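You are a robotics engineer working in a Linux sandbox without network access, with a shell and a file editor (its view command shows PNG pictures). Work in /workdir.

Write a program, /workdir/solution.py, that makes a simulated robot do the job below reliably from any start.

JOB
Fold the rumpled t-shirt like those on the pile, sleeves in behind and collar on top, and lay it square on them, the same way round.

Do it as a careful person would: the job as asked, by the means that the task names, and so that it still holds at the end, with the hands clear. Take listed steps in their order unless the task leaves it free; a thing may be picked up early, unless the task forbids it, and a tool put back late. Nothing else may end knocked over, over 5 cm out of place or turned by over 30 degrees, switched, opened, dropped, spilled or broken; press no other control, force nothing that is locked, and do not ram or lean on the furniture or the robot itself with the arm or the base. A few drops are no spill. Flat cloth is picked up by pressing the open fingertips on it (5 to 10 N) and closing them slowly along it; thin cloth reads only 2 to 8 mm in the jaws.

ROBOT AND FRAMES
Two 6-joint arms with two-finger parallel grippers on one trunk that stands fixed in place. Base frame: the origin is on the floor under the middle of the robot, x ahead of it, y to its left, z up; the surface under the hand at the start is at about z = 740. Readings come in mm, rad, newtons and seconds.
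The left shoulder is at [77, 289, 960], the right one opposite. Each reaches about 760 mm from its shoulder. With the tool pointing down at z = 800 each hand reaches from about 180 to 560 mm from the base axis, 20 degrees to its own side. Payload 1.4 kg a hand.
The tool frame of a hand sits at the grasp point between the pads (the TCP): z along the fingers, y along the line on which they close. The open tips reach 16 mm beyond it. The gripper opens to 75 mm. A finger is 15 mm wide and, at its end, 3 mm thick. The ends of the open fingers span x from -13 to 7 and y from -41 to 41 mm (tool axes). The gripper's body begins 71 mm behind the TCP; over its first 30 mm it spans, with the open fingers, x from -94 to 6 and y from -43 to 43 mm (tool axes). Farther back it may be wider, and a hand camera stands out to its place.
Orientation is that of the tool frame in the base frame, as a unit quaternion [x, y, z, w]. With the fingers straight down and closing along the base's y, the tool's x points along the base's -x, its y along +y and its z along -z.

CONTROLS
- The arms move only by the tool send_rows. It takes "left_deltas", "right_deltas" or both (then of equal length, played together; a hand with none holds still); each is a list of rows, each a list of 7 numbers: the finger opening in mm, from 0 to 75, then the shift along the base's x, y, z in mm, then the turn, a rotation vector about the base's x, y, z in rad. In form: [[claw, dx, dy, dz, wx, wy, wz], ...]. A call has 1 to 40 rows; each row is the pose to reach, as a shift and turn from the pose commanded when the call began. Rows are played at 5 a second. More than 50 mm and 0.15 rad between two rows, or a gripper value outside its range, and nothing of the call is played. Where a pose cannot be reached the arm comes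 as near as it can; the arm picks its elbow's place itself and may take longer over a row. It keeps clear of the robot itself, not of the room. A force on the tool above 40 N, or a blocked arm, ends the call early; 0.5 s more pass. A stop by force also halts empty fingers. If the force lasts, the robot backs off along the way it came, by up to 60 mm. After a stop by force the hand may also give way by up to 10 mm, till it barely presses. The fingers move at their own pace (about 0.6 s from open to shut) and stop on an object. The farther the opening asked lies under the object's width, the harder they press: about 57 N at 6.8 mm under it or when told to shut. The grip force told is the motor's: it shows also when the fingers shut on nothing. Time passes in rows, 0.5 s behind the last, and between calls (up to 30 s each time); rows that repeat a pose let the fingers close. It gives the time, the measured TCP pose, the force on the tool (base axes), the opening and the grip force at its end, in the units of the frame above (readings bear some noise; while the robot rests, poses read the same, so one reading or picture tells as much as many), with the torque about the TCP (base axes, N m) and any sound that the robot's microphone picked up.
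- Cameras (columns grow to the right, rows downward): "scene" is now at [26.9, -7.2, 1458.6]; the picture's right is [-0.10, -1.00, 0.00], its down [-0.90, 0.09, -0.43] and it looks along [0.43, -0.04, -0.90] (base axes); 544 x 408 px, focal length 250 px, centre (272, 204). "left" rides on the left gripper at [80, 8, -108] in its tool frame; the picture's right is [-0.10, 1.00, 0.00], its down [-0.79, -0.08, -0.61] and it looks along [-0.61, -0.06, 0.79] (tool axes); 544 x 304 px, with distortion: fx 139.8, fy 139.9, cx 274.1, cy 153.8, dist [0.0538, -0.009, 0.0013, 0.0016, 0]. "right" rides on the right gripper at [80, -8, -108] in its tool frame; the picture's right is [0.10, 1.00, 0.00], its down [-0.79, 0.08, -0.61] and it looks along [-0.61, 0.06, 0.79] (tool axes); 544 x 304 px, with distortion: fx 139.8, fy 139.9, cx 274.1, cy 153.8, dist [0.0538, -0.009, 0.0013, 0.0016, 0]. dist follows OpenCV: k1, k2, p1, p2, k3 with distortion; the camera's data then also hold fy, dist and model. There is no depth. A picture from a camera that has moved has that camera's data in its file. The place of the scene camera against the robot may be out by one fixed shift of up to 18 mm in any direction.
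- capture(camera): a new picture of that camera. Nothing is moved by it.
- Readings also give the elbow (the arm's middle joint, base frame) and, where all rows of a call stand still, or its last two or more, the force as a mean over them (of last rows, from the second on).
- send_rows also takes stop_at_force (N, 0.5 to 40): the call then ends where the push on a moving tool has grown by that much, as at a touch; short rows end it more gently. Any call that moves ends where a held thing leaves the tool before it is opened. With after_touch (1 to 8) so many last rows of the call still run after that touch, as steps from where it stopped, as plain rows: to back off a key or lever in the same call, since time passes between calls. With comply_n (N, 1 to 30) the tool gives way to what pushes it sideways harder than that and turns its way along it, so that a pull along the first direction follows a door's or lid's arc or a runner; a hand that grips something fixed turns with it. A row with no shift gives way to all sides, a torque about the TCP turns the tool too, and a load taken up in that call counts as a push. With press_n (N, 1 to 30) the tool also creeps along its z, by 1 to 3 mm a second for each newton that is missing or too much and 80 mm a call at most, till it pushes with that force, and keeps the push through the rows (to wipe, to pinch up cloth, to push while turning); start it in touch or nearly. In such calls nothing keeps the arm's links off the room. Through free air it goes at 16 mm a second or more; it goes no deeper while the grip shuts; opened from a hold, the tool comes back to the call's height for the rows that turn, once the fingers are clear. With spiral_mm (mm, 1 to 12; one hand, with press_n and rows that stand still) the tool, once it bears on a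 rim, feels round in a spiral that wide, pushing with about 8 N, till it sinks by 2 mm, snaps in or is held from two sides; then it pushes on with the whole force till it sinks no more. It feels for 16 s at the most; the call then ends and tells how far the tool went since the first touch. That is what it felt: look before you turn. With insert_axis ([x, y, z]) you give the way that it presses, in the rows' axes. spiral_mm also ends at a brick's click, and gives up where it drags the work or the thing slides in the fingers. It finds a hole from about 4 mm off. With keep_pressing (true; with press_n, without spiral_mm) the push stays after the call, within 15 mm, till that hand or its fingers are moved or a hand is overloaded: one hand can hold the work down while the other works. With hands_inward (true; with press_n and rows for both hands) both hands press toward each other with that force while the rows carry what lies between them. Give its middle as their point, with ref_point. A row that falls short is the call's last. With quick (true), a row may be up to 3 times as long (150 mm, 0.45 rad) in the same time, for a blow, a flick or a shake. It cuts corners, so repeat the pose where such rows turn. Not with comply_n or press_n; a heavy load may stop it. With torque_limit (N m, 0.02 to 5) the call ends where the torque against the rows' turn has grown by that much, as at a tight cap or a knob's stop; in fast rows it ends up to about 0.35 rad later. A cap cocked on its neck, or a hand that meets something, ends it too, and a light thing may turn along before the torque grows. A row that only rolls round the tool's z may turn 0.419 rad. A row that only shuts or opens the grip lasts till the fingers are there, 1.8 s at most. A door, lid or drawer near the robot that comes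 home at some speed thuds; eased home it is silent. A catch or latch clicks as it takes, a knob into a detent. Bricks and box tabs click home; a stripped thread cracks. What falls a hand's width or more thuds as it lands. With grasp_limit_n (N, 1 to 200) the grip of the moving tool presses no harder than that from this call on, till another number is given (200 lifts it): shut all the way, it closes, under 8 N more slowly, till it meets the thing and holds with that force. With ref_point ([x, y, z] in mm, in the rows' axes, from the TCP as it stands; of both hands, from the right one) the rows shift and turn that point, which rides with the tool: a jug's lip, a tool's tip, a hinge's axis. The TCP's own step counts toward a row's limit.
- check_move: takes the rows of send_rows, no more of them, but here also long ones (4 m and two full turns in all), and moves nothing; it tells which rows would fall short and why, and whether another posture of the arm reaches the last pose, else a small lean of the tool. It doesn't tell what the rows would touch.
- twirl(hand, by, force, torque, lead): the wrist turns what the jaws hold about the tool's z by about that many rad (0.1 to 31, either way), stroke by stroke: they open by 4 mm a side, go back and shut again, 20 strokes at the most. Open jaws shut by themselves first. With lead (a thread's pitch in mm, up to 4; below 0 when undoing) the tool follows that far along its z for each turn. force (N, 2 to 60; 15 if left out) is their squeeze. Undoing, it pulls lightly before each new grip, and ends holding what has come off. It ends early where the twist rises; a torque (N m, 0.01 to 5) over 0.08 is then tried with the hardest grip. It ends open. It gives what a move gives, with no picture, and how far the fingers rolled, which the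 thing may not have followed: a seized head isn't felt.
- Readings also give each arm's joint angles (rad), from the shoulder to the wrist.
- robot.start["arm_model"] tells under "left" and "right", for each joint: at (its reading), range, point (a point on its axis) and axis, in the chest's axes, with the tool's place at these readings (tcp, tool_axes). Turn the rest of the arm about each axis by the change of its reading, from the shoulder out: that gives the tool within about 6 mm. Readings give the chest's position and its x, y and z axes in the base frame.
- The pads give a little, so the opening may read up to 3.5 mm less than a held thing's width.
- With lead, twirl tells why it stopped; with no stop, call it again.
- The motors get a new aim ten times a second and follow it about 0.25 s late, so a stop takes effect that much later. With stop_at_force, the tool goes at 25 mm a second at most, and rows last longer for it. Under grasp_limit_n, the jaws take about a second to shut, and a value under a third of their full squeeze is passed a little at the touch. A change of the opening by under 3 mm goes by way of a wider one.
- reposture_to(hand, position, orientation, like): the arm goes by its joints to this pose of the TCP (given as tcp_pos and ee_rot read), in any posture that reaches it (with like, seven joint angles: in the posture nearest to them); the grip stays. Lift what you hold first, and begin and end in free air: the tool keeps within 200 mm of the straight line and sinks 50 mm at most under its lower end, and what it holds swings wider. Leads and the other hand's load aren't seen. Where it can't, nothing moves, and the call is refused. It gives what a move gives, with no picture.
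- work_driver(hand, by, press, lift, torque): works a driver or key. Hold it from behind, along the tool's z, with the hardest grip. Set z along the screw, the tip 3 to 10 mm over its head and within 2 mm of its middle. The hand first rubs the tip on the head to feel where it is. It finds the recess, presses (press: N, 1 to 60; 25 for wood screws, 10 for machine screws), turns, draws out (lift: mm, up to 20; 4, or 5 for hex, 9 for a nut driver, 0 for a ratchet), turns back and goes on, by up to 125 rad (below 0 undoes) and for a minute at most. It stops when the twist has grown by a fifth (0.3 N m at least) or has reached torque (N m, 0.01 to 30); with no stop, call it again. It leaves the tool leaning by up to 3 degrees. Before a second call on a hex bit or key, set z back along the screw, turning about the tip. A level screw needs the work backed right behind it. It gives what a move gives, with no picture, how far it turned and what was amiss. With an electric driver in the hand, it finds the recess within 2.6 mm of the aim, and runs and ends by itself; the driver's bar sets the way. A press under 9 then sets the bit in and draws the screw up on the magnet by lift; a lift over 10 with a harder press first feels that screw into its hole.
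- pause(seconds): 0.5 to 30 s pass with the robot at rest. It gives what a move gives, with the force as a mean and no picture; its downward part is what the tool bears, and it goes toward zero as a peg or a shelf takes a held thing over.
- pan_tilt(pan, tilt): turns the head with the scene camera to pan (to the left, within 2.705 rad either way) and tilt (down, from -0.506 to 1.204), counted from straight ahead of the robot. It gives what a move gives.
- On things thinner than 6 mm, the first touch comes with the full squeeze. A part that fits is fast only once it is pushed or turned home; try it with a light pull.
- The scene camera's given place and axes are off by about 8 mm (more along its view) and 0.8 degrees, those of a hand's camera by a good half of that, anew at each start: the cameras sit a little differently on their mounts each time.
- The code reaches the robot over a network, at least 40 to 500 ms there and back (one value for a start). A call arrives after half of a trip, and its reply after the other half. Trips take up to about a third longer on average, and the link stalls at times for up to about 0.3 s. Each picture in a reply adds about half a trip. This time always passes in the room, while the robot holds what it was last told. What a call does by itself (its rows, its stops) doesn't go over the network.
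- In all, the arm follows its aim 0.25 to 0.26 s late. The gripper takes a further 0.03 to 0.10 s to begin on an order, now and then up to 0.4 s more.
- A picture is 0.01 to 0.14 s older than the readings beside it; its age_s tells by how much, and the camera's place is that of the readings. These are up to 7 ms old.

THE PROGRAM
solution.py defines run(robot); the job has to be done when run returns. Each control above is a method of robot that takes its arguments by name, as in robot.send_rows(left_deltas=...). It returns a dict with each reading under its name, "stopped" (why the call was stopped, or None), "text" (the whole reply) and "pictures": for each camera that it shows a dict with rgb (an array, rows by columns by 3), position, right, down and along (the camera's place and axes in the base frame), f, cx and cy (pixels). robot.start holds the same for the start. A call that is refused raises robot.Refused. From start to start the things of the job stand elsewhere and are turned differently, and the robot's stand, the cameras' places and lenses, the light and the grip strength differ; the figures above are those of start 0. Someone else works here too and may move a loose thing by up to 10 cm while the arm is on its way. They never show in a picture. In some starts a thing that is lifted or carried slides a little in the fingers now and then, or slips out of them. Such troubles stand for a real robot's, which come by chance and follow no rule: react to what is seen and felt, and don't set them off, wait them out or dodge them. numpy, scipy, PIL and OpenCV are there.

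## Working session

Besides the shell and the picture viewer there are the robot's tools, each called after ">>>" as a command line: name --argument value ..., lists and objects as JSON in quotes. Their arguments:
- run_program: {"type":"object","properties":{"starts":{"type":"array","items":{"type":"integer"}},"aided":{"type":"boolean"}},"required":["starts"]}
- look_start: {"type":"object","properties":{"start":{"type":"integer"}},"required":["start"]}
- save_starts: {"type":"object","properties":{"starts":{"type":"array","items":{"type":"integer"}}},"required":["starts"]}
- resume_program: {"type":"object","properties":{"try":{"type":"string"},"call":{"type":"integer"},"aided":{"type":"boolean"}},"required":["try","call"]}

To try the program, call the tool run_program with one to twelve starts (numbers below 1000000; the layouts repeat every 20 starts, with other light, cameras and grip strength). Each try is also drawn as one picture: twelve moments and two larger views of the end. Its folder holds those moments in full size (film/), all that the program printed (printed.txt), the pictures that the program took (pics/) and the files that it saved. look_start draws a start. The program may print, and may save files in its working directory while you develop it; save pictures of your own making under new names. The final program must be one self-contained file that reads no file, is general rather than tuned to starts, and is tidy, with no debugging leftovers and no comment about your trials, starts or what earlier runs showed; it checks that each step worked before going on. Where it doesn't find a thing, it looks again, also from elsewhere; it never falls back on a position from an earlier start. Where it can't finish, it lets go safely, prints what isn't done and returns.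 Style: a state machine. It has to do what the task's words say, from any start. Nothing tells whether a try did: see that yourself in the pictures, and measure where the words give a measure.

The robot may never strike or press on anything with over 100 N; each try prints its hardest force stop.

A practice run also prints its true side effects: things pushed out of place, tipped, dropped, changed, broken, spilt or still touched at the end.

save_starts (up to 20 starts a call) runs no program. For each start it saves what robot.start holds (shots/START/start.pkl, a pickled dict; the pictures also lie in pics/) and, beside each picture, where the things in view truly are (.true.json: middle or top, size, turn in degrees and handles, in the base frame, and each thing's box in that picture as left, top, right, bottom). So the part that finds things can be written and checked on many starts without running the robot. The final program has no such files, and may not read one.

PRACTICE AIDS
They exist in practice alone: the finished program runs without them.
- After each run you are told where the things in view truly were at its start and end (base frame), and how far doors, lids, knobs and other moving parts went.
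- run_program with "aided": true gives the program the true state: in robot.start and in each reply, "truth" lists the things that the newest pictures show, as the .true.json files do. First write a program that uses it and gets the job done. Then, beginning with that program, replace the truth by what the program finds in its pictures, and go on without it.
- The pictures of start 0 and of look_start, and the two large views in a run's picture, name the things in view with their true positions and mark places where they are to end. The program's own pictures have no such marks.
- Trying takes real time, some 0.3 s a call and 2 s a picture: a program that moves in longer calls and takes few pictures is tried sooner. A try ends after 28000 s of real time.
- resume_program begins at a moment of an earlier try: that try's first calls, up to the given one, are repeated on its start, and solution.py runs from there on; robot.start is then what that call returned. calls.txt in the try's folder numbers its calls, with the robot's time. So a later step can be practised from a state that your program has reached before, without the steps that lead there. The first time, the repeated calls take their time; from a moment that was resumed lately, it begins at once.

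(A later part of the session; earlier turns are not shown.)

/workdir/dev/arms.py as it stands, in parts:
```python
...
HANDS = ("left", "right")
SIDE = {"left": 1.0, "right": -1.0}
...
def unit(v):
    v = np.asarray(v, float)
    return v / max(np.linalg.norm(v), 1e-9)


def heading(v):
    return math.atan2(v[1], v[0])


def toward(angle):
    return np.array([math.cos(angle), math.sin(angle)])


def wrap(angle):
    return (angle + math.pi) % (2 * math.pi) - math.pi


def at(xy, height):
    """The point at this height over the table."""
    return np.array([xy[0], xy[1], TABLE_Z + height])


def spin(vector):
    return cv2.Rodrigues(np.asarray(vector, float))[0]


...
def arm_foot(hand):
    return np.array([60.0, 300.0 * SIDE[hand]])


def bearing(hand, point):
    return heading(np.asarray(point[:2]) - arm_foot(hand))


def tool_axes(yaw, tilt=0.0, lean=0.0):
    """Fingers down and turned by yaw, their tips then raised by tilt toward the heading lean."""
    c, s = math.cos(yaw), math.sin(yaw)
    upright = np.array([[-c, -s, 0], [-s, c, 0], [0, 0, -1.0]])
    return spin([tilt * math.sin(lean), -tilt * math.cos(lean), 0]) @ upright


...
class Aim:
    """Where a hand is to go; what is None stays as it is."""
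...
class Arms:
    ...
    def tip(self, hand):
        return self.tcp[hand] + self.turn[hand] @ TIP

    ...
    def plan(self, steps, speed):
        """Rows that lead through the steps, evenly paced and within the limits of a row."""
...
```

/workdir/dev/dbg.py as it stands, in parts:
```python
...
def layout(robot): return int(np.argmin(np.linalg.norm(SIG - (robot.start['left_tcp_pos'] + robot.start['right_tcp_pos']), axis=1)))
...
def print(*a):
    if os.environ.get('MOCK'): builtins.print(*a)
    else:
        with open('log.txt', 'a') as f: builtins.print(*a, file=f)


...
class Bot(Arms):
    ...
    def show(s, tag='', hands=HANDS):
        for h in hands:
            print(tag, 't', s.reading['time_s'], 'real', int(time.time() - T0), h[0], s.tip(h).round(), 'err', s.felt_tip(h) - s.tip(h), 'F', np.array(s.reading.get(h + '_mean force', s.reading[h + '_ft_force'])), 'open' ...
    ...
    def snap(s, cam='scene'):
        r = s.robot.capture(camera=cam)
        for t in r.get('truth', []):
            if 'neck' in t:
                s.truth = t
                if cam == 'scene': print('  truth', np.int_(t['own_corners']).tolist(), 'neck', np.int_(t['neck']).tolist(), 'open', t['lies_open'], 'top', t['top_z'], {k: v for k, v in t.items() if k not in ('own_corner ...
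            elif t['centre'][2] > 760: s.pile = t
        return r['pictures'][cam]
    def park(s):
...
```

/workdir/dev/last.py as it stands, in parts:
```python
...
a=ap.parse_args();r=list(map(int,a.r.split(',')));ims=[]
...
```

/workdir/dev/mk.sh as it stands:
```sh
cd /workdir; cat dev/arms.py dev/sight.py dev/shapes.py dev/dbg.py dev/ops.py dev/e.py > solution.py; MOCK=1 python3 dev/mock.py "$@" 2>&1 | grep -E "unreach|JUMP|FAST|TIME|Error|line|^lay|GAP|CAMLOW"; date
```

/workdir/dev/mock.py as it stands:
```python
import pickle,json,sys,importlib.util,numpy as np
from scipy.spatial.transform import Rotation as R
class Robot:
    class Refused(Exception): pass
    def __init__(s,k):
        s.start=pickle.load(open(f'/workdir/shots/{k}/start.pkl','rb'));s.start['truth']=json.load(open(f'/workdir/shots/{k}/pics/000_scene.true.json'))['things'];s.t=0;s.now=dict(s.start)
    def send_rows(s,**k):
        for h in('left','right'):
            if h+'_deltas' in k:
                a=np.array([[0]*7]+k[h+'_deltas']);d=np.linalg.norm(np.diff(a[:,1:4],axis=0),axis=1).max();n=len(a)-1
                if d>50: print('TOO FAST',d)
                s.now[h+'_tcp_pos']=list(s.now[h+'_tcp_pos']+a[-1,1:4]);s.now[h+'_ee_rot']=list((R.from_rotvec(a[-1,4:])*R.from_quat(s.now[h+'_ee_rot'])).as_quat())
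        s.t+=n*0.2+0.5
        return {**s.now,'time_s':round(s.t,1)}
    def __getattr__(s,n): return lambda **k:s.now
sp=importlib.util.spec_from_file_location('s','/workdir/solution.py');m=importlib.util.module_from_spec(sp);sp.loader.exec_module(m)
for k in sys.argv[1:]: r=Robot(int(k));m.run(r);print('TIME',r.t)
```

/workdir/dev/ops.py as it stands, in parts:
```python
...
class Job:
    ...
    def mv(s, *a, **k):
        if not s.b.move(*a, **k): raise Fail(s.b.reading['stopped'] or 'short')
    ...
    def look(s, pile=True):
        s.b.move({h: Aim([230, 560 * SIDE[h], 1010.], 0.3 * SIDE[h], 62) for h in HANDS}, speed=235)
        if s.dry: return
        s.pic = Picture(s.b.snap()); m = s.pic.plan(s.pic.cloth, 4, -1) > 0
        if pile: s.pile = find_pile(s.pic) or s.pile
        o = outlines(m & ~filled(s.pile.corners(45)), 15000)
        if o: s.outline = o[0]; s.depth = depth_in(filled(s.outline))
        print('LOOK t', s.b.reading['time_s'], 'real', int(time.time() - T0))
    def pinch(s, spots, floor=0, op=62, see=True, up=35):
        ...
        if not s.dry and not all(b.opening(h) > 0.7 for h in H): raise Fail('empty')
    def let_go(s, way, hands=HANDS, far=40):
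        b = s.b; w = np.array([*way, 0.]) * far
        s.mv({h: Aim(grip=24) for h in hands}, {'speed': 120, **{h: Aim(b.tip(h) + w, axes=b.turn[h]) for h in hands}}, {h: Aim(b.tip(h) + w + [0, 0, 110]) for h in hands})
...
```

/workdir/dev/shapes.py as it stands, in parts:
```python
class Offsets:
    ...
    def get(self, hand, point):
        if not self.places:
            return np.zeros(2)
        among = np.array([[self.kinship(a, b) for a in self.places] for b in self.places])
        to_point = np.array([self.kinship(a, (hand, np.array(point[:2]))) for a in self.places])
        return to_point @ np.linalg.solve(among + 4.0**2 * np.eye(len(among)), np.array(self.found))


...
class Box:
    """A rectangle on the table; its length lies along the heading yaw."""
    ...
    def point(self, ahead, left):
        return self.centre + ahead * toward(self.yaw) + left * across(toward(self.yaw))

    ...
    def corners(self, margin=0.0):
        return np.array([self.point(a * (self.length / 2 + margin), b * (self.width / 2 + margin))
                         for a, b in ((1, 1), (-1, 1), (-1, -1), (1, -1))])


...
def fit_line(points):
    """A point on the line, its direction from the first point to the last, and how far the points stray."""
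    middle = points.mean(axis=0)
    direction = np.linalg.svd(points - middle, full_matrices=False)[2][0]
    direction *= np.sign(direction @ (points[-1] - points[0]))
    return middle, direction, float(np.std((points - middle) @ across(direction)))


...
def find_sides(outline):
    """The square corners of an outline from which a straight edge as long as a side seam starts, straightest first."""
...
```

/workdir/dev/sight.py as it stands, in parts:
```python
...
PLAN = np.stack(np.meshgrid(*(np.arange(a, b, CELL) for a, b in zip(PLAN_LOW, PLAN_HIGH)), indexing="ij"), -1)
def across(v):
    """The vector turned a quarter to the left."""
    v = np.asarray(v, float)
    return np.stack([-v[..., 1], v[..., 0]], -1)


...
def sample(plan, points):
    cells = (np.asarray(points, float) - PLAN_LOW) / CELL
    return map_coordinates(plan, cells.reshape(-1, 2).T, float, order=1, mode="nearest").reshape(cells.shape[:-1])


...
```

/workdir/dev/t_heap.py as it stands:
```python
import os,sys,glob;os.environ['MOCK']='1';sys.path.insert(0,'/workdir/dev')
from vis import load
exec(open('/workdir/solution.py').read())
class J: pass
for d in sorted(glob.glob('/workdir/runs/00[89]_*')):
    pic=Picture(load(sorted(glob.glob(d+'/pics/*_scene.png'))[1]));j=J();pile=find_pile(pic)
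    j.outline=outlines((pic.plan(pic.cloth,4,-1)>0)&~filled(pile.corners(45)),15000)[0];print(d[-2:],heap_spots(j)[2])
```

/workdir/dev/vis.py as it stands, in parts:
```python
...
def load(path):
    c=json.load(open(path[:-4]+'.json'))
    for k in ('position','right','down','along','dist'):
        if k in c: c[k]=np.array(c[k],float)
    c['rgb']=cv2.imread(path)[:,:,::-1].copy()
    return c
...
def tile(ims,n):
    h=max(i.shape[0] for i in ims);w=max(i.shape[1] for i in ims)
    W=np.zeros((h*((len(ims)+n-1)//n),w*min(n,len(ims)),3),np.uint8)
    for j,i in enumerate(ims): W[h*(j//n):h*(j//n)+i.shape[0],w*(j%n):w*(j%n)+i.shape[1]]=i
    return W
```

View /workdir/view/a.png

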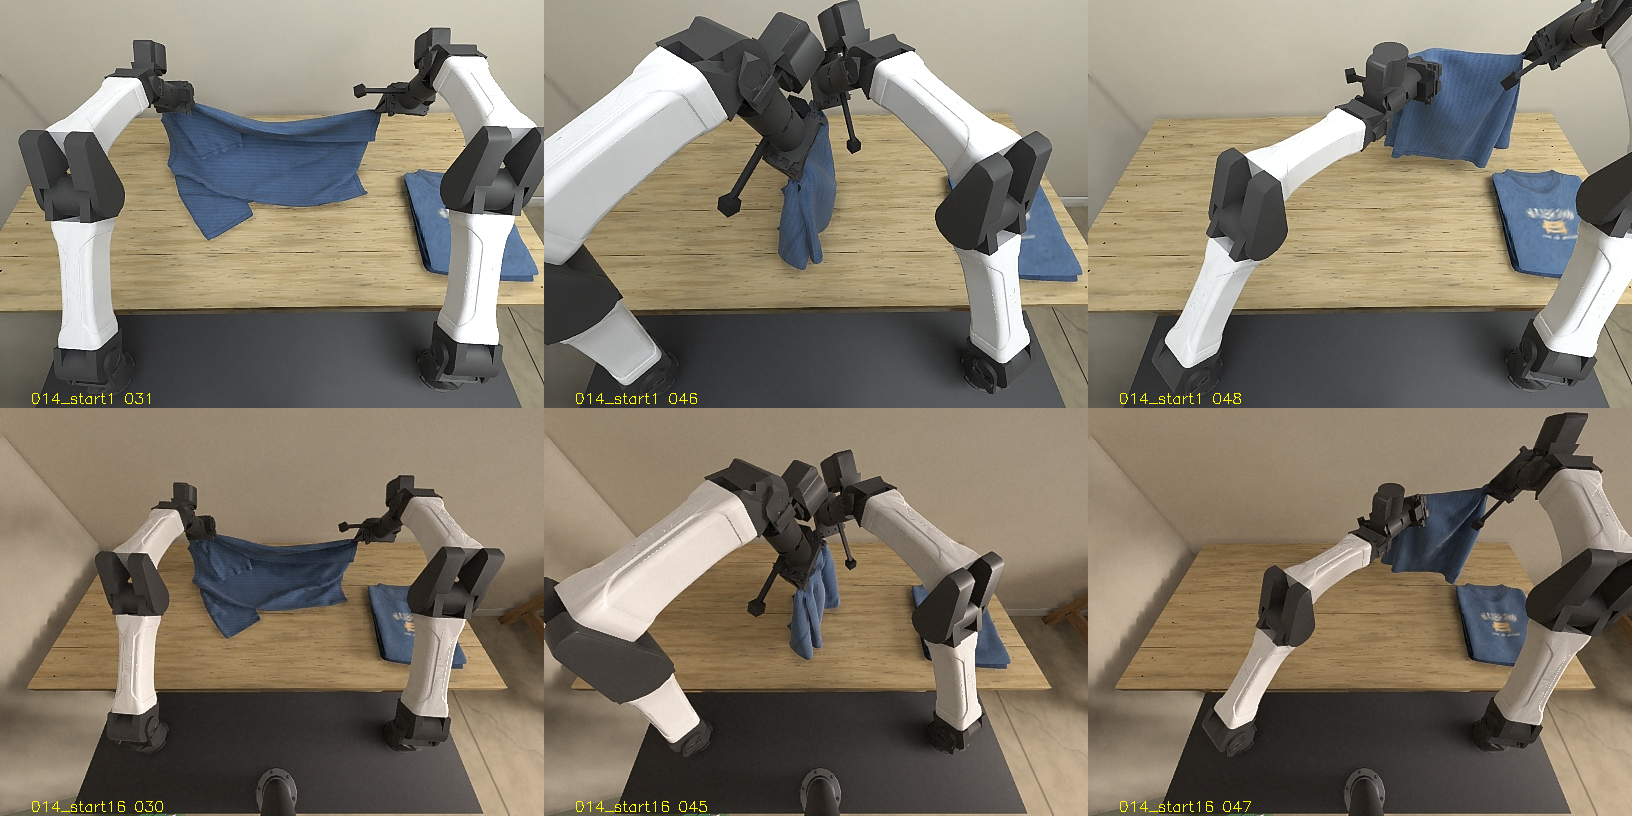

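View /workdir/runs/014_start1/film.png

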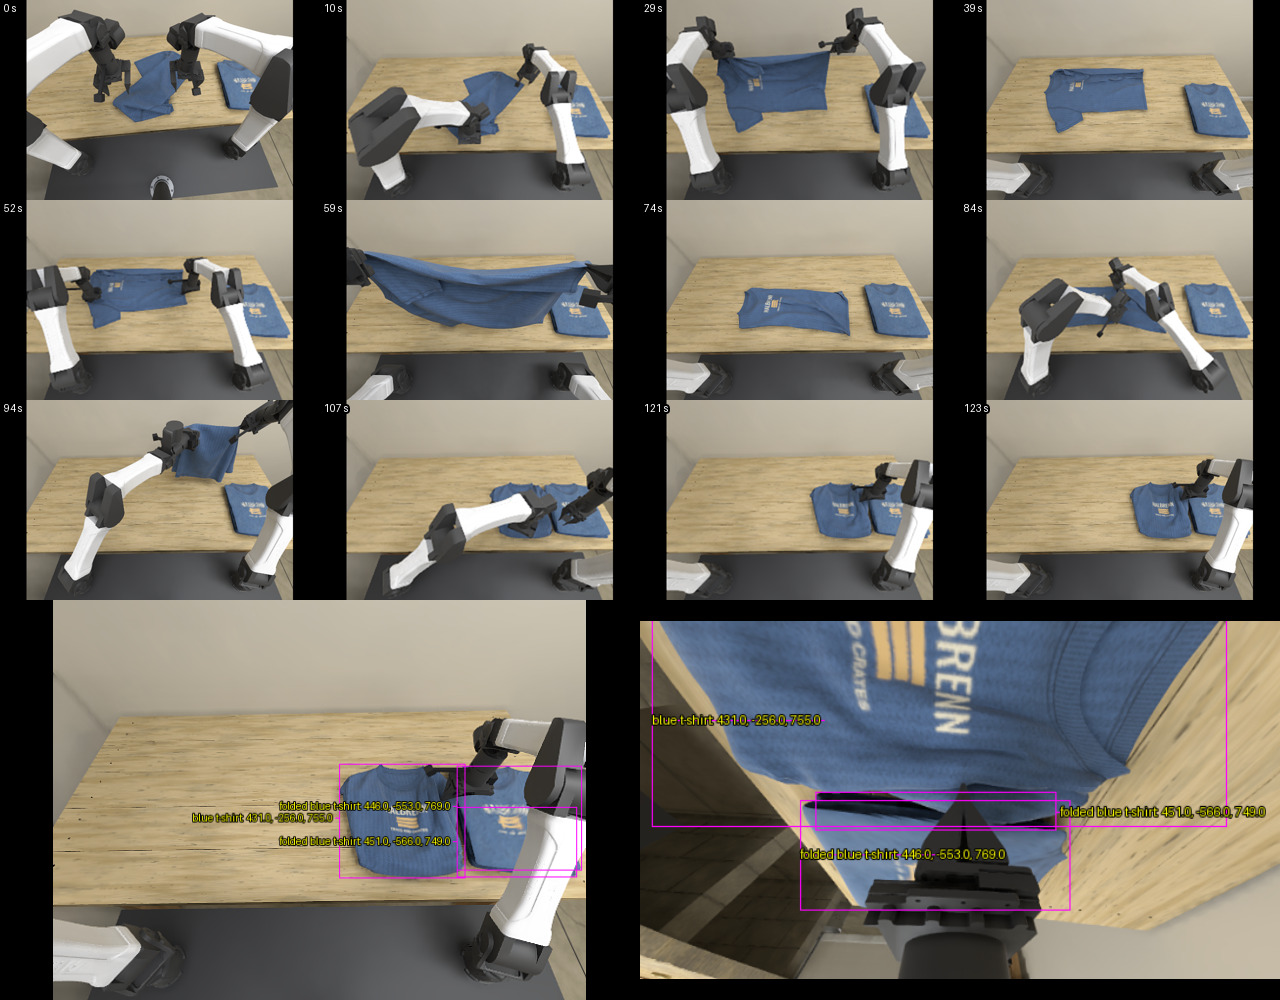

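```bash
cd /workdir && python3 dev/last.py 003,004,006 -i=-1 -n 5 -s 0.27 -r 100,950,-550,600; cp view/a.png view/b.png; python3 dev/last.py 014 -k 7,14,9,10 -i=1,2,-1 -n 6 -s 0.25 -r 100,950,-550,550; python3 -c "
import sys;sys.path.insert(0,'dev')
from vis import *
cv2.imwrite('view/a.png',tile([cv2.imread('view/b.png'),cv2.imread('view/a.png')],1))"; cat runs/014_start7/log.txt | cut -c1-150 | tail -12; tail -12 runs/014_start9/log.txt | cut -c1-200
```

```text
press t 10.4 real 19 r [ 624. -252.  740.] err [ 2.4 -2.8  7.3] F [-1.9 -0.3  6.9] open 62.0 0.0
  CAMLOW right 781 [ 624.3 -251.6  740.3]
closed t 12.6 real 68 l [300. 157. 737.] err [13.6  2.4  5.2] F [ 0.1  0.7 13.6] open 2.8 55.2
closed t 12.6 real 68 r [ 624. -252.  740.] err [12.9  1.6  7.3] F [-7.1  0.   5.6] open 3.0 55.3
up t 13.9 real 99 l [300. 157. 775.] err [ 3.1  0.3 -3. ] F [ 0.  -0.4 -3. ] open 2.8 55.4
up t 13.9 real 99 r [ 624. -252.  775.] err [ 3.   0.6 -4.1] F [ 0.9  0.6 -2.1] open 2.8 54.8
laid t 24.5 real 311 l [750. 427. 785.] err [-7.1 -2.2 -4.4] F [0.2 0.2 1.3] open 2.8 55.1
laid t 24.5 real 311 r [ 750. -175.  785.] err [-4.2  4.4  0.7] F [-0.3  0.5  1. ] open 2.8 54.9
  truth [[414, -340, 746], [251, -526, 996], [552, -175, 758], [397, 143, 751]] neck [670, -105, 742] open 0.52 top 1009.0 {}
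LOOK t 30.8 real 412
FAIL no near side
  truth [[414, -340, 746], [251, -526, 996], [552, -175, 758], [397, 143, 751]] neck [670, -105, 742] open 0.52 top 1009.0 {}
LOOK t 88.0 real 1090
strip Box(centre=array([472.5, 120.5]), yaw=np.float64(1.4814896260210304), length=np.float64(642.2059981220812), width=np.float64(252.20973683845787))
  GAP 11 [16  8  9] [353.9  92.6 832.5] [550.   88.3 832.5]
  reg left guess [19.1 43. ] [11.  46.5] 0.93
  reg right guess [24.2 28.6] [13.7 30.2] 0.89
  GAP 6 [2 8 9] [368.7  83.5 740. ] [564.6  91.8 740. ]
  CAMLOW right 756 [564.6  91.8 740. ]
  NOTE ['the right forearm leant on something, up to 12 N', 'stopped in row 3 (left hand): the force on the tool passed its limit at 40 N (the readings are from after the stop); the commanded pose is 
stop t 94.1 real 1129 l [354.  95. 752.] err [0. 0. 0.] F [ 2.3 -0.9  2.5] open 62.4 0.1
stop t 94.1 real 1129 r [565.  84. 750.] err [0. 0. 0.] F [ 9.2  5.1 -1.8] open 61.6 0.0
FAIL stopped in row 3 (left hand): the force on the tool passed its limit at 40 N (the readings are from after the stop); the commanded pose is now the measured one
  truth [[374, -218, 745], [437, -225, 742], [410, 232, 741], [526, 302, 754]] neck [501, 406, 755] open 0.45 top 791.0 {}
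```

View /workdir/view/a.png

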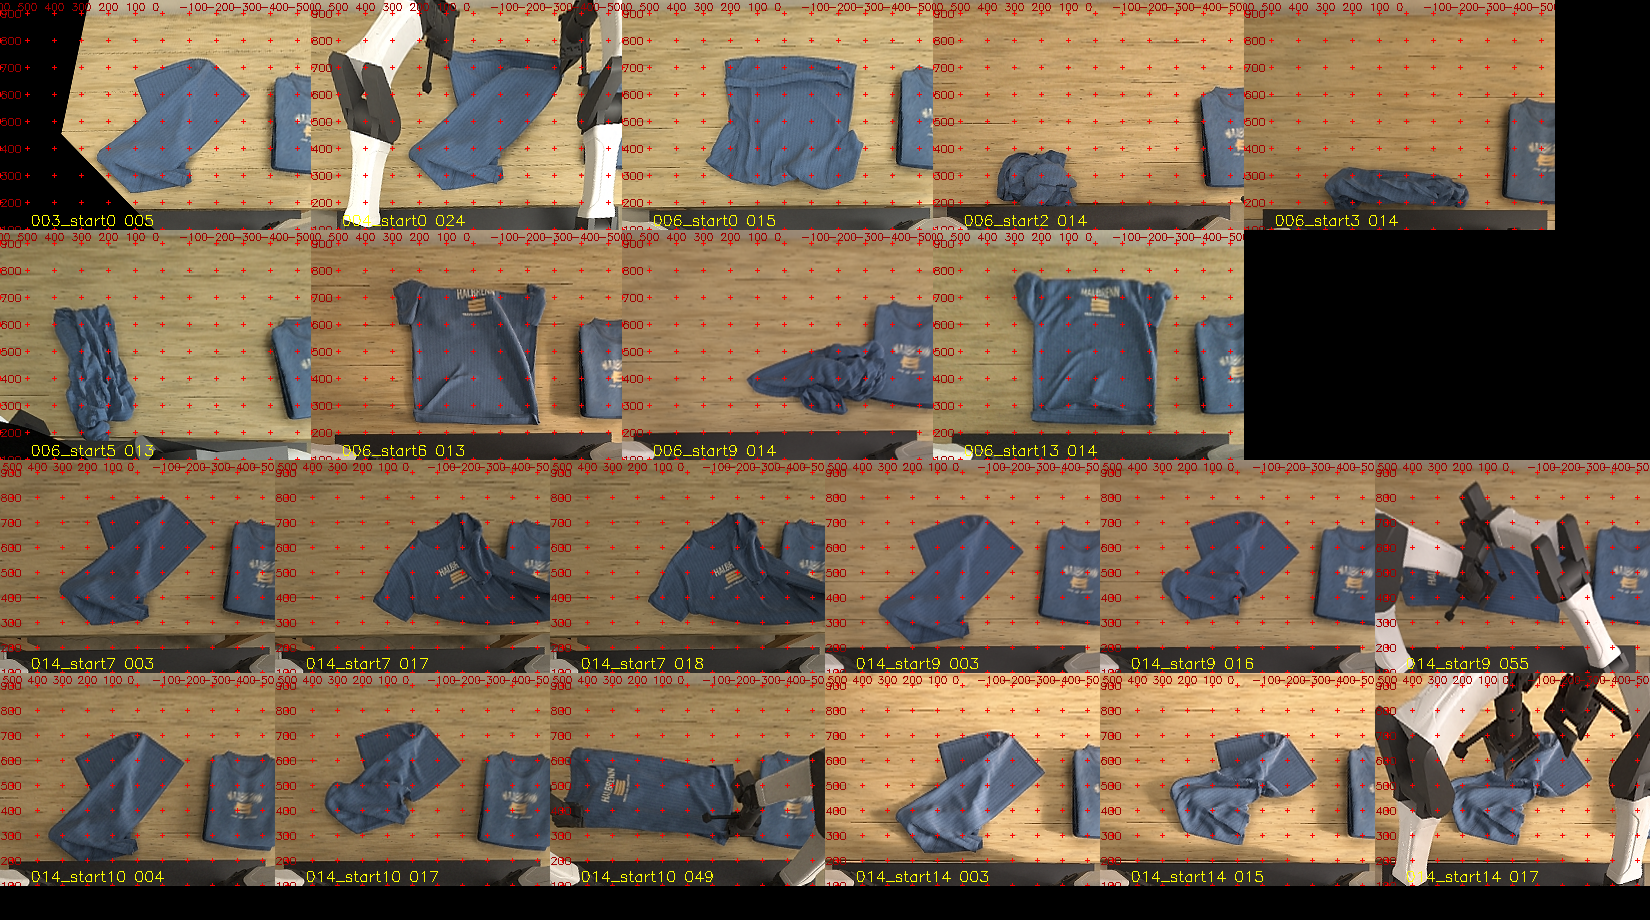

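```bash
cd /workdir && cp dev/ops.py dev/ops014.py && cp dev/e.py dev/e014.py && python3 - <<'E'
s=open('dev/ops.py').read()
a=s.index('    def let_go')
s=s[:a]+'''    def let_go(s, way=(0, 0), hands=HANDS, wide=60, op=24):
        b = s.b; w = np.array([*way, 0.])
        s.mv({h: Aim(grip=op) for h in hands}, {'speed': 120, **{h: Aim(b.tip(h) + w + [0, 0, 12], axes=b.turn[h]) for h in hands}}, {h: Aim(b.tip(h) + w + [0, 0, 60], axes=b.turn[h], grip=wide) for h in hands},
             {h: Aim(b.tip(h) + w + [10, 0, 130], axes=b.turn[h]) for h in hands})
    def spread(s, spots, span=430, y=0, far=760, hf=540):
        b = s.b; s.pinch({h: (p, bearing(h, p)) for h, p in spots.items()})
        W = lambda x, h, less=0, **k: {**k, **{n: Aim(at([x, y + SIDE[n] * (span - less) / 2], h), 0) for n in HANDS}}
        s.mv(W(560, 250, 20), W(500, 500), W(500, 720), speed=220); b.show('hang'); b.snap()
        s.mv(W(620, 660), W(far, hf), W(700, 450), W(330, 70), W(285, 22, speed=120), speed=210)
        b.show('laid'); s.let_go()
    def halve(s, spots, th=-1.22, travel=380, yaws=(0, 0.3), end=(255, 215)):
        b = s.b; s.pinch({h: (spots[h], y) for h, y in zip(HANDS, yaws)})
        mid = (b.tip('left') + b.tip('right'))[:2] / 2; span = np.linalg.norm(b.tip('left') - b.tip('right')) - 4
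        def W(c, a, h, lean=0, **k):
            n = across(toward(a)) * span / 2; L, R = at(c + n, h), at(c - n, h); yr = max(a + yaws[1], bearing('right', R) - 1.6)
            return {**k, 'left': Aim(L, a + yaws[0]), 'right': Aim(R, axes=tool_axes(yr, lean, 1.75)) if lean else Aim(R, yr)}
        e = toward(th); c = np.array(end) + across(e) * span / 2
        s.mv(W(mid, 0, 330, speed=200), W(c + travel * e, th, 410, speed=180), {'rows': 1})
        b.show('hang'); b.snap()
        s.mv(W(c + (travel - 10) * e, th, 360), W(c + 170 * e, th, 205, 0.4), W(c + 15 * e, th, 45, 0.6), W(c, th, 22, 0.6, speed=100), speed=190)
        b.show('laid'); s.let_go(); s.mv({'right': Aim([300, -100, 950], -0.3)})
        return c + s.off.get('right', c)
    def turn_pile(s, g, side, angle, R, d=150, lean=0.45):
        b = s.b; cor = g.point(R, 0); steps = []
        def T(t, gap, h, **k):
            bx = Box(cor + spin([0, 0, t])[:2, :2] @ (g.centre - cor), g.yaw + t, 0, 0); p = at(bx.point(-d, side * (g.width / 2 + gap)), h); push = bx.yaw - side * 1.57
            yaw = bearing('right', p) + np.clip(wrap(push + math.pi - bearing('right', p)), -1.5, 1.5)
            return {**k, 'right': Aim(p, axes=tool_axes(yaw, lean, push), grip=0)}
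        s.mv(T(0, 45, 130), T(0, 45, 12), speed=220); b.show('push0', ['right'])
        s.mv(*[T(t, 5, 12) for t in np.linspace(0, angle, 7)], speed=100); b.show('push1', ['right'])
        s.mv(T(angle, 25, 30), T(angle, 25, 130))
    def true_pile(s):
        s.look(False); P = sorted(s.b.piles, key=lambda t: -t['centre'][2]); print('PILE', [(np.int_(t['centre']).tolist(), t['yaw']) for t in P])
        return Box(np.array(P[0]['centre'][:2], float), wrap(math.radians(P[0]['yaw'] + 90)), 372, 286)
    def sides(s, fold, sh, th, g, floor, turn=365, hh=232, tight=4, e0=60, sweep=12):
        b = s.b; s.pinch({'left': (fold, th), 'right': (sh, max(th, bearing('right', sh) - 1.9))})
        span = np.linalg.norm(b.tip('left') - b.tip('right')) + tight; l = across(toward(th))
        U = lambda e, h: {n: Aim(at(b.tip(n)[:2] + e * l, h)) for n in HANDS}
        W = lambda e, h, **k: {**k, **{n: Aim(at(g.point(-160 + span * (n == 'right'), e - 139), h + floor), g.yaw) for n in HANDS}}
        s.mv(U(60, 250), U(100, 480), W(e0, 510, speed=170), {'rows': 2}, speed=210); b.show('hang'); b.snap()
        s.mv(W(e0 + 50, 440), W(turn - 105, 330), W(turn, hh), speed=200); b.snap()
        s.mv(W(hh, hh), W(15, 38, speed=170), W(0, 22, speed=100), speed=200)
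        b.show('laid'); s.let_go(-sweep * across(toward(g.yaw))); s.mv({'left': Aim([330, 0, 980], -0.5)})
'''
open('dev/ops.py','w').write(s)
s=open('dev/dbg.py').read()
s=s.replace("            elif t['centre'][2] > 760: s.pile = t\n","        if cam == 'scene': s.piles = [t for t in r.get('truth', []) if 'neck' not in t]\n")
open('dev/dbg.py','w').write(s)
E
cat > dev/e.py <<'E'
def hem_spots(j):
    S = find_sides(j.outline); sd = S[0]; back = sd.beyond[::-1]
    way = lambda s: np.argmin(np.linalg.norm(back - s.corner, axis=1))
    other = min(S, key=lambda s: abs(way(s) - 478))
    def spot(s): return s.beyond[0] + 27 * unit(s.beyond[40] + s.beyond[-40] - 2 * s.beyond[0])
    print('hem', sd.corner, other.corner, way(other))
    return dict(zip(HANDS, sorted([spot(sd), spot(other)], key=lambda p: -p[1])))
def exit_at(j, p, d, n=500):
    v = sample(j.depth, p + np.arange(n)[:, None] * d); return int(np.argmax(v < 0))
def waist_spots(j, v, insets):
    c = j.outline[j.outline[:, 0] < j.outline[:, 0].min() + 250]; y = (c[:, 1].min() + c[:, 1].max()) / 2; x = c[:, 0].min() + 150
    P = np.array([[x - exit_at(j, np.array([x, y + t]), np.array([-1, 0.])), y + t] for t in np.linspace(-185, 185, 21)]); print('hemline', P[:, 0].round())
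    m, l, _ = fit_line(P); a = -across(l); out = {}
    for h, i in zip(HANDS, insets):
        p = m + v * a; w = exit_at(j, p, SIDE[h] * l); print('waist', h, w); out[h] = p + SIDE[h] * l * (w - i)
    return out
def fold_spots(j, c, th, far):
    a = toward(th); l = across(a); P = np.array([c + 80 * a + t * l - a * exit_at(j, c + 80 * a + t * l, -a) for t in np.linspace(-150, 150, 15)])
    m, l, st = fit_line(P); a = -across(l)
    w = np.clip(-j.pic.plan(j.pic.tint, 8) - 0.25, 0, 0.3) * (j.depth > 25); pc = (PLAN * w[..., None]).sum((0, 1)) / max(w.sum(), 1e-6)
    m = m + l * ((pc - m) @ l); q = m - 139 * l; edge = 22 + exit_at(j, q + 22 * a, a)
    print('halved', m, heading(a), st, 'print', (pc - m) @ a, w.sum(), 'seams', exit_at(j, m + 50 * a, -l), exit_at(j, m + 50 * a, l), 'edge', edge, 'len', ((j.outline - m) @ a).max())
    return q + 22 * a, q + min(far, edge - 30) * a, heading(a)
def run(robot):
    k = layout(robot); j = Job(robot); v = k % 12; A = np.array
    if os.environ.get('MOCK'):
        j.dry = 1e-9; j.b.snap = lambda *a: 0; j.look(); j.spread({'left': A([670, 90.]), 'right': A([616, -295.])}); j.look()
        j.halve({'left': A([580, 175.]), 'right': A([580, -205.])}); j.look(); j.turn_pile(Box(A([450., -540]), 0, 372, 286), -1, -1.05, 190); j.look()
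        g = Box(A([490., -375]), -1.05, 372, 286); j.sides(A([325, 217.]), A([414, -30.]), -1.22, g, 39); j.look(); j.turn_pile(g, 1, 1.05, 190); j.look(); return
    try:
        robot.pan_tilt(pan=0, tilt=1.0); j.look(); home = j.true_pile()
        var = dict(span=[420, 435][v % 2], hf=[540, 580][v // 2 % 2]); print('VAR', var)
        j.spread(hem_spots(j), y=max(0, j.pile.corners()[:, 1].max() + 350), **var); j.look()
        ins = [(53, 23), (30, 23), (53, 40)][v % 3]; print('VAR', ins)
        c = j.halve(waist_spots(j, 316, ins)); j.look()
        spots = fold_spots(j, c, -1.22, [285, 265][v // 6]); keep = j.depth
        R = [120, 190, 260][v // 4]; print('VAR', R); j.turn_pile(home, -1, -1.05 - home.yaw, R); g = j.true_pile(); j.depth = keep
        ok = np.linalg.norm(g.point(-160, -139) - arm_foot('left')) < 690 and np.linalg.norm(g.point(-160, 226) - arm_foot('left')) < 760 and np.linalg.norm(g.point(105, 226) - arm_foot('right')) < 770 and g.point(-160, -139)[0] > 250
        var = dict(sweep=[0, 15][v % 2]); print('VAR', var, ok)
        j.sides(*spots, g if ok else Box(A([450., 130]), -1.4, 372, 286), 39 * ok, **var); j.true_pile()
        j.turn_pile(g, 1, home.yaw - g.yaw, R); j.true_pile()
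    except Fail as f: print('FAIL', f); j.b.snap()
E
sh dev/mk.sh 0 | cut -c1-150; sed -i 's/heap_spots(j)\[2\]/list(hem_spots(j).values())/' dev/t_heap.py; python3 dev/t_heap.py | paste - - | sed 's/array//g'; python3 -c "
import json;print(json.load(open('shots/6/pics/000_scene.true.json'))['things'][1])"
```

```text
  CAMLOW left 747 [670.  90. 740.]
  CAMLOW left 740 [670.  90. 733.]
  CAMLOW left 755 [670.  90. 775.]
TIME 101.60000000000001
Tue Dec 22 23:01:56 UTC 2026
hem [ 654.  -316.7] [723.  117.2] 491	20 [([708.9,  85.9]), ([ 652.6, -283. ])]
hem [ 673.7 -315.3] [725.4 131.5] 507	21 [([712. , 102.2]), ([ 670.1, -283. ])]
hem [ 613.2 -298.8] [657.6 134.3] 487	22 [([645.7, 104.3]), ([ 610.8, -266. ])]
hem [ 488.9 -277.4] [628.5 145.7] 503	23 [([610. , 119.3]), ([ 491.9, -245.1])]
hem [ 582.1 -302.2] [656.8 129.4] 492	24 [([641.6, 100.3]), ([ 580.1, -269. ])]
hem [ 590.8 -334.7] [656.9 107.9] 500	25 [([643.5,  78.5]), ([ 590.6, -301.1])]
hem [ 551.3 -327.7] [617.5 108. ] 494	26 [([603.2,  78.6]), ([ 549.9, -295. ])]
hem [ 631.4 -278.7] [716.  155.6] 494	27 [([701.2, 125.6]), ([ 630.9, -245. ])]
hem [ 625.5 -343.1] [712.2  95.7] 503	28 [([697. ,  65.8]), ([ 625.7, -310.9])]
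hem [ 560.3 -282.4] [629.4 149.8] 491	29 [([615.4, 119.6]), ([ 558.3, -249. ])]
hem [ 589.9 -203.8] [621.  244.5] 505	30 [([610.8, 213.9]), ([ 585.9, -171.2])]
hem [ 542.8 -328.2] [674.9 100. ] 504	31 [([656.6,  72.5]), ([ 545.1, -295.1])]
hem [ 622.9 -303.4] [717.9 132.7] 503	32 [([703.1, 103.5]), ([ 621.9, -268.9])]
hem [ 516.2 -293.8] [599.8 133.4] 489	33 [([584.9, 104.8]), ([ 516.1, -261. ])]
hem [ 564.1 -349.1] [662.5  79.6] 496	34 [([646.7,  51.7]), ([ 564.4, -316.8])]
hem [ 502.8 -393.1] [591.1  30.8] 490	35 [([576.3,   2.9]), ([ 501.3, -360.9])]
hem [ 622.4 -285.1] [662.5 155.5] 495	36 [([651.7, 124.3]), ([ 618.3, -253.1])]
hem [ 551. -311.] [677.3 106.5] 489	37 [([661. ,  78.1]), ([ 553.9, -278.8])]
hem [ 599.2 -326.8] [687.5  99.7] 488	38 [([672.8,  70.4]), ([ 599.2, -294.7])]
hem [ 568.2 -307.3] [644.1 127. ] 496	39 [([629.2,  97.7]), ([ 567.3, -273.7])]
{'name': 'folded blue t-shirt', 'centre': [422.0, -524.0, 769.0], 'size': [286.0, 372.0, 20.0], 'yaw': -87.0, 'tilt': 0, 'foot_top_z': [760.0, 779.0], 'box': [386, 118, 468, 218]}
```

```bash
cd /workdir && sed -i 's/span=\[420, 435\]/span=[412, 426]/' dev/e.py && sh dev/mk.sh 0 | cut -c1-150
```

```text
  CAMLOW left 747 [670.  90. 740.]
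  CAMLOW left 740 [670.  90. 733.]
  CAMLOW left 755 [670.  90. 775.]
TIME 101.60000000000001
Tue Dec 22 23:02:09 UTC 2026
```

>>> run_program --starts '[0,1,14,3,16,17,6,7,8,9,10,11]' --aided true

```text
start 0: the program ran to its end; ended at 101 s after 47 calls; force stops 0; side effects: shirt pile was pushed out of place; work shirt is still touched; picture: runs/015_start0/film.png
truly, at the start (base frame, mm): blue t-shirt middle [454.0, 0.0, 753.0], its own corners (two of the hem, then the upper outer ends) [[685.0, 111.0, 742.0], [616.0, -321.0, 742.0], [287.0, -79.0, 741.0], [340.0, -78.0, 751.0]], the middle of its top edge [347.0, 169.0, 747.0], 46% lying open
truly, at the end (base frame, mm): blue t-shirt middle [492.0, 233.0, 781.0], its own corners (two of the hem, then the upper outer ends) [[409.0, 165.0, 745.0], [519.0, 207.0, 765.0], [525.0, 159.0, 747.0], [424.0, 229.0, 750.0]], the middle of its top edge [528.0, 75.0, 757.0], 21% lying open

start 1: the program ran to its end; ended at 90 s after 33 calls; force stops 1, the hardest at 40 N; side effects: shirt pile was pushed out of place; shirt pile is still touched; picture: runs/015_start1/film.png
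truly, at the start (base frame, mm): blue t-shirt middle [454.0, 5.0, 753.0], its own corners (two of the hem, then the upper outer ends) [[681.0, 125.0, 742.0], [627.0, -310.0, 742.0], [290.0, -80.0, 741.0], [342.0, -77.0, 751.0]], the middle of its top edge [340.0, 170.0, 747.0], 46% lying open
truly, at the end (base frame, mm): blue t-shirt middle [495.0, 174.0, 751.0], its own corners (two of the hem, then the upper outer ends) [[763.0, 100.0, 742.0], [357.0, -76.0, 742.0], [341.0, 31.0, 759.0], [667.0, 243.0, 745.0]], the middle of its top edge [600.0, 72.0, 747.0], 45% lying open; folded blue t-shirt middle [481.0, -476.0, 749.0], turned -133.0 degrees; folded blue t-shirt middle [508.0, -459.0, 769.0], turned -143.0 degrees

start 14: the program ran to its end; ended at 85 s after 33 calls; force stops 1, the hardest at 40 N; side effects: shirt pile was pushed out of place; picture: runs/015_start14/film.png
truly, at the start (base frame, mm): blue t-shirt middle [411.0, 14.0, 753.0], its own corners (two of the hem, then the upper outer ends) [[651.0, 105.0, 742.0], [544.0, -320.0, 742.0], [237.0, -50.0, 741.0], [290.0, -54.0, 751.0]], the middle of its top edge [318.0, 191.0, 747.0], 46% lying open
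truly, at the end (base frame, mm): blue t-shirt middle [466.0, 161.0, 750.0], its own corners (two of the hem, then the upper outer ends) [[719.0, 75.0, 744.0], [313.0, -91.0, 743.0], [280.0, 32.0, 761.0], [667.0, 252.0, 741.0]], the middle of its top edge [527.0, 36.0, 746.0], 46% lying open; folded blue t-shirt middle [521.0, -461.0, 749.0], turned -146.0 degrees; folded blue t-shirt middle [541.0, -454.0, 769.0], turned -147.0 degrees

start 3: the program ran to its end; ended at 78 s after 33 calls; force stops 0; side effects: shirt pile was pushed out of place; shirt pile is still touched; picture: runs/015_start3/film.png
truly, at the start (base frame, mm): blue t-shirt middle [385.0, 79.0, 753.0], its own corners (two of the hem, then the upper outer ends) [[630.0, 154.0, 742.0], [496.0, -263.0, 742.0], [208.0, 26.0, 741.0], [260.0, 20.0, 751.0]], the middle of its top edge [304.0, 262.0, 747.0], 46% lying open; folded blue t-shirt middle [393.0, -491.0, 769.0], turned -93.0 degrees
truly, at the end (base frame, mm): blue t-shirt middle [481.0, 176.0, 752.0], its own corners (two of the hem, then the upper outer ends) [[736.0, 119.0, 742.0], [344.0, -38.0, 741.0], [347.0, 44.0, 765.0], [709.0, 244.0, 743.0]], the middle of its top edge [556.0, 66.0, 754.0], 43% lying open; folded blue t-shirt middle [415.0, -430.0, 749.0], turned -133.0 degrees; folded blue t-shirt middle [422.0, -429.0, 769.0], turned -130.0 degrees

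start 16: the program ran to its end; ended at 68 s after 29 calls; force stops 1, the hardest at 40 N; side effects: none; picture: runs/015_start16/film.png
truly, at the start (base frame, mm): blue t-shirt middle [448.0, 31.0, 753.0], its own corners (two of the hem, then the upper outer ends) [[671.0, 158.0, 742.0], [631.0, -278.0, 742.0], [286.0, -59.0, 741.0], [339.0, -54.0, 751.0]], the middle of its top edge [329.0, 192.0, 747.0], 46% lying open
truly, at the end (base frame, mm): blue t-shirt middle [505.0, 170.0, 748.0], its own corners (two of the hem, then the upper outer ends) [[774.0, 88.0, 742.0], [358.0, -102.0, 742.0], [339.0, 40.0, 758.0], [699.0, 272.0, 741.0]], the middle of its top edge [572.0, 53.0, 746.0], 50% lying open

start 17: the program ran to its end; ended at 77 s after 33 calls; force stops 1, the hardest at 40 N; side effects: shirt pile was pushed out of place; picture: runs/015_start17/film.png
truly, at the start (base frame, mm): blue t-shirt middle [453.0, 25.0, 753.0], its own corners (two of the hem, then the upper outer ends) [[698.0, 103.0, 742.0], [569.0, -316.0, 742.0], [277.0, -30.0, 741.0], [329.0, -37.0, 751.0]], the middle of its top edge [370.0, 207.0, 747.0], 46% lying open
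truly, at the end (base frame, mm): blue t-shirt middle [470.0, 162.0, 751.0], its own corners (two of the hem, then the upper outer ends) [[699.0, 47.0, 751.0], [321.0, -88.0, 741.0], [319.0, 55.0, 745.0], [646.0, 252.0, 741.0]], the middle of its top edge [525.0, 56.0, 746.0], 48% lying open; folded blue t-shirt middle [479.0, -410.0, 749.0], turned -151.0 degrees; folded blue t-shirt middle [501.0, -405.0, 769.0], turned -152.0 degrees

start 6: the program ran to its end; ended at 20 s after 12 calls; force stops 0; side effects: work shirt is still touched; picture: runs/015_start6/film.png
truly, at the start (base frame, mm): blue t-shirt middle [374.0, 7.0, 753.0], its own corners (two of the hem, then the upper outer ends) [[605.0, 119.0, 742.0], [537.0, -314.0, 742.0], [207.0, -73.0, 741.0], [260.0, -71.0, 751.0]], the middle of its top edge [266.0, 175.0, 747.0], 46% lying open; folded blue t-shirt middle [422.0, -524.0, 769.0], turned -87.0 degrees; folded blue t-shirt middle [427.0, -530.0, 749.0], turned -90.0 degrees
truly, at the end (base frame, mm): blue t-shirt middle [378.0, 7.0, 754.0], its own corners (two of the hem, then the upper outer ends) [[620.0, 119.0, 743.0], [539.0, -282.0, 769.0], [207.0, -73.0, 741.0], [260.0, -71.0, 751.0]], the middle of its top edge [267.0, 175.0, 747.0], 46% lying open; folded blue t-shirt middle [422.0, -524.0, 769.0], turned -87.0 degrees; folded blue t-shirt middle [427.0, -530.0, 749.0], turned -90.0 degrees

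start 7: the program ran to its end; ended at 72 s after 33 calls; force stops 1, the hardest at 40 N; side effects: none; picture: runs/015_start7/film.png
truly, at the start (base frame, mm): blue t-shirt middle [475.0, 52.0, 753.0], its own corners (two of the hem, then the upper outer ends) [[710.0, 153.0, 742.0], [624.0, -276.0, 742.0], [305.0, -21.0, 741.0], [357.0, -22.0, 751.0]], the middle of its top edge [374.0, 224.0, 747.0], 45% lying open
truly, at the end (base frame, mm): blue t-shirt middle [505.0, 178.0, 749.0], its own corners (two of the hem, then the upper outer ends) [[776.0, 106.0, 743.0], [371.0, -82.0, 742.0], [329.0, 37.0, 755.0], [706.0, 265.0, 741.0]], the middle of its top edge [575.0, 44.0, 746.0], 49% lying open; folded blue t-shirt middle [504.0, -450.0, 749.0], turned -118.0 degrees; folded blue t-shirt middle [524.0, -424.0, 769.0], turned -130.0 degrees

start 8: the program ran to its end; ended at 81 s after 33 calls; force stops 1, the hardest at 40 N; side effects: none; picture: runs/015_start8/film.png
truly, at the start (base frame, mm): blue t-shirt middle [445.0, 0.0, 753.0], its own corners (two of the hem, then the upper outer ends) [[680.0, 104.0, 742.0], [597.0, -326.0, 742.0], [276.0, -74.0, 741.0], [328.0, -74.0, 751.0]], the middle of its top edge [343.0, 172.0, 747.0], 45% lying open
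truly, at the end (base frame, mm): blue t-shirt middle [440.0, 167.0, 750.0], its own corners (two of the hem, then the upper outer ends) [[706.0, 74.0, 742.0], [291.0, -45.0, 742.0], [314.0, 85.0, 745.0], [660.0, 210.0, 741.0]], the middle of its top edge [472.0, 23.0, 746.0], 46% lying open; folded blue t-shirt middle [474.0, -530.0, 749.0], turned -103.0 degrees; folded blue t-shirt middle [471.0, -522.0, 769.0], turned -100.0 degrees

start 9: the program ran to its end; ended at 74 s after 33 calls; force stops 1, the hardest at 40 N; side effects: none; picture: runs/015_start9/film.png
truly, at the start (base frame, mm): blue t-shirt middle [395.0, 51.0, 753.0], its own corners (two of the hem, then the upper outer ends) [[626.0, 163.0, 742.0], [557.0, -270.0, 742.0], [228.0, -28.0, 741.0], [281.0, -27.0, 751.0]], the middle of its top edge [287.0, 220.0, 747.0], 46% lying open
truly, at the end (base frame, mm): blue t-shirt middle [441.0, 185.0, 753.0], its own corners (two of the hem, then the upper outer ends) [[707.0, 109.0, 742.0], [325.0, -64.0, 742.0], [337.0, 93.0, 745.0], [597.0, 294.0, 742.0]], the middle of its top edge [505.0, 116.0, 754.0], 42% lying open; folded blue t-shirt middle [466.0, -488.0, 749.0], turned -99.0 degrees; folded blue t-shirt middle [462.0, -475.0, 769.0], turned -96.0 degrees

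start 10: the program ran to its end; ended at 31 s after 15 calls; force stops 0; side effects: work shirt is still touched; picture: runs/015_start10/film.png
truly, at the start (base frame, mm): blue t-shirt middle [377.0, 112.0, 753.0], its own corners (two of the hem, then the upper outer ends) [[596.0, 245.0, 742.0], [569.0, -192.0, 742.0], [218.0, 16.0, 741.0], [270.0, 23.0, 751.0]], the middle of its top edge [253.0, 269.0, 747.0], 45% lying open; folded blue t-shirt middle [419.0, -412.0, 769.0], turned -96.0 degrees
truly, at the end (base frame, mm): blue t-shirt middle [738.0, 116.0, 970.0], its own corners (two of the hem, then the upper outer ends) [[733.0, 304.0, 1345.0], [758.0, -102.0, 1271.0], [758.0, -144.0, 741.0], [664.0, 350.0, 790.0]], the middle of its top edge [647.0, 138.0, 742.0], 18% lying open

start 11: the program ran to its end; ended at 78 s after 33 calls; force stops 1, the hardest at 40 N; side effects: none; picture: runs/015_start11/film.png
truly, at the start (base frame, mm): blue t-shirt middle [431.0, 34.0, 753.0], its own corners (two of the hem, then the upper outer ends) [[674.0, 115.0, 742.0], [550.0, -306.0, 742.0], [255.0, -23.0, 741.0], [307.0, -28.0, 751.0]], the middle of its top edge [346.0, 215.0, 747.0], 46% lying open; folded blue t-shirt middle [467.0, -554.0, 769.0], turned -89.0 degrees; folded blue t-shirt middle [473.0, -562.0, 749.0], turned -92.0 degrees
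truly, at the end (base frame, mm): blue t-shirt middle [434.0, 167.0, 751.0], its own corners (two of the hem, then the upper outer ends) [[686.0, 103.0, 742.0], [272.0, -49.0, 741.0], [320.0, 76.0, 745.0], [641.0, 224.0, 741.0]], the middle of its top edge [479.0, 35.0, 746.0], 44% lying open; folded blue t-shirt middle [473.0, -531.0, 749.0], turned -105.0 degrees; folded blue t-shirt middle [471.0, -526.0, 769.0], turned -102.0 degrees
```

```bash
cd /workdir && cat > dev/sum.sh <<'E'
for d in $(ls -d /workdir/runs/$1_* | sort -V); do echo -n "${d##*start}: "; grep -E "$2" $d/log.txt | sed -E 's/(\.[0-9]{2})[0-9]+/\1/g; s/np.float64//g; s/array//g; s/ +/ /g' | cut -c1-${3:-170} | paste -s -d'|'; done; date
E
sh dev/sum.sh 015 "NOTE|FAIL|halved|PILE|sweep"; python3 dev/last.py 015 -i=4,6 -n 6 -s 0.32 -r 130,850,-350,500
```

```text
0: PILE [([506, -534, 769], -92.0), ([511, -545, 749], -95.0)]|halved [436.4 299.3] -1.13 0.74 print 114.42 303.02 seams 248 175 edge 351 len 350.31|PILE [([572, -432, 769], -151.0), ([557, -435, 749], -152.0)]|VAR {'sweep': 0} False| NOTE ['right hand out of reach, approached as far as the arm can: row 19 (row 19: joint 6 at its end (1 is at the shoulder); short by 10.0 mm and 0.03 rad)']| NOTE ['right hand out of reach, approached as far as the arm can: row 10 (row 10: joint 6 at its end (1 is at the shoulder); short by 22.0 mm and 0.01 rad)']|FAIL short
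1: PILE [([446, -553, 769], -94.0), ([451, -566, 749], -96.0)]|halved [445.7 311.1] -1.16 0.57 print 97.67 305.59 seams 256 216 edge 355 len 354.51| NOTE ['stopped in row 19 (right hand): the force on the tool passed its limit at 40 N (the readings are from after the stop); the commanded pose is now the measured one'|FAIL stopped in row 19 (right hand): the force on the tool passed its limit at 40 N (the readings are from after the stop); the commanded pose is now the measured one
3: PILE [([393, -491, 769], -93.0), ([398, -503, 749], -95.0)]|halved [145.1 102.3] -1.22 2.29e-14 print 660.85 410.10 seams 0 0 edge 22 len 868.51| NOTE ["right hand out of reach, approached as far as the arm can: row 15 (row 15: the arm would meet the robot's body; short by 19.0 mm and 0.08 rad)"]|FAIL short
6: PILE [([422, -524, 769], -87.0), ([427, -530, 749], -90.0)]|FAIL empty
7: PILE [([488, -488, 769], -97.0), ([491, -500, 749], -100.0)]| NOTE ['left hand out of reach, approached as far as the arm can: row 23 (row 23: the arm is stretched; short by 3.0 mm and 0.01 rad)']|halved [464.4 327.4] -1.18 1.50 print 114.76 359.73 seams 244 246 edge 366 len 366.00| NOTE ['stopped in row 13 (right hand): the force on the tool passed its limit at 40 N (the readings are from after the stop); the commanded pose is now the measured one'|FAIL stopped in row 13 (right hand): the force on the tool passed its limit at 40 N (the readings are from after the stop); the commanded pose is now the measured one
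8: PILE [([467, -541, 769], -92.0), ([472, -553, 749], -95.0)]|halved [391.8 330.6] -1.27 2.57 print 124.14 369.62 seams 219 242 edge 359 len 360.72| NOTE ['stopped in row 9 (right hand): the force on the tool passed its limit at 40 N (the readings are from after the stop); the commanded pose is now the measured one']|FAIL stopped in row 9 (right hand): the force on the tool passed its limit at 40 N (the readings are from after the stop); the commanded pose is now the measured one
9: PILE [([462, -475, 769], -96.0), ([466, -488, 749], -99.0)]|halved [430. 348.8] -1.22 1.31 print 123.59 303.97 seams 230 212 edge 358 len 357.02| NOTE ['stopped in row 4 (right hand): the force on the tool passed its limit at 40 N (the readings are from after the stop); the commanded pose is now the measured one']|FAIL stopped in row 4 (right hand): the force on the tool passed its limit at 40 N (the readings are from after the stop); the commanded pose is now the measured one
10: PILE [([419, -412, 769], -96.0), ([423, -425, 749], -99.0)]| NOTE ['right hand out of reach, approached as far as the arm can: row 10 (row 10: the arm is stretched; short by 3.0 mm and 0.0 rad)']|FAIL short
11: PILE [([467, -554, 769], -89.0), ([473, -562, 749], -92.0)]|halved [388.2 326.6] -1.27 2.04 print 119.89 333.05 seams 216 240 edge 351 len 352.71| NOTE ['stopped in row 9 (right hand): the force on the tool passed its limit at 40 N (the readings are from after the stop); the commanded pose is now the measured one']|FAIL stopped in row 9 (right hand): the force on the tool passed its limit at 40 N (the readings are from after the stop); the commanded pose is now the measured one
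14: PILE [([469, -559, 769], -88.0), ([475, -565, 749], -90.0)]|halved [417.6 302.2] -1.20 1.89 print 129.86 312.27 seams 224 243 edge 358 len 359.93| NOTE ['stopped in row 21 (right hand): the force on the tool passed its limit at 40 N (the readings are from after the stop); the commanded pose is now the measured one'|FAIL stopped in row 21 (right hand): the force on the tool passed its limit at 40 N (the readings are from after the stop); the commanded pose is now the measured one
16: PILE [([455, -525, 769], -94.0), ([460, -538, 749], -96.0)]| NOTE ['left hand out of reach, approached as far as the arm can: row 22 (row 22: the arm is stretched; short by 6.0 mm and 0.01 rad)']| NOTE ['stopped in row 2 (left hand): the force on the tool passed its limit at 40 N (the readings are from after the stop); the commanded pose is now the measured one']|FAIL stopped in row 2 (left hand): the force on the tool passed its limit at 40 N (the readings are from after the stop); the commanded pose is now the measured one
17: PILE [([422, -514, 769], -89.0), ([428, -522, 749], -92.0)]|halved [426.9 294.6] -1.22 2.01 print 91.09 272.88 seams 235 235 edge 372 len 374.54| NOTE ['stopped in row 26 (right hand): the force on the tool passed its limit at 40 N (the readings are from after the stop); the commanded pose is now the measured one'|FAIL stopped in row 26 (right hand): the force on the tool passed its limit at 40 N (the readings are from after the stop); the commanded pose is now the measured one
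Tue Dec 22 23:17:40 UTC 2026
```

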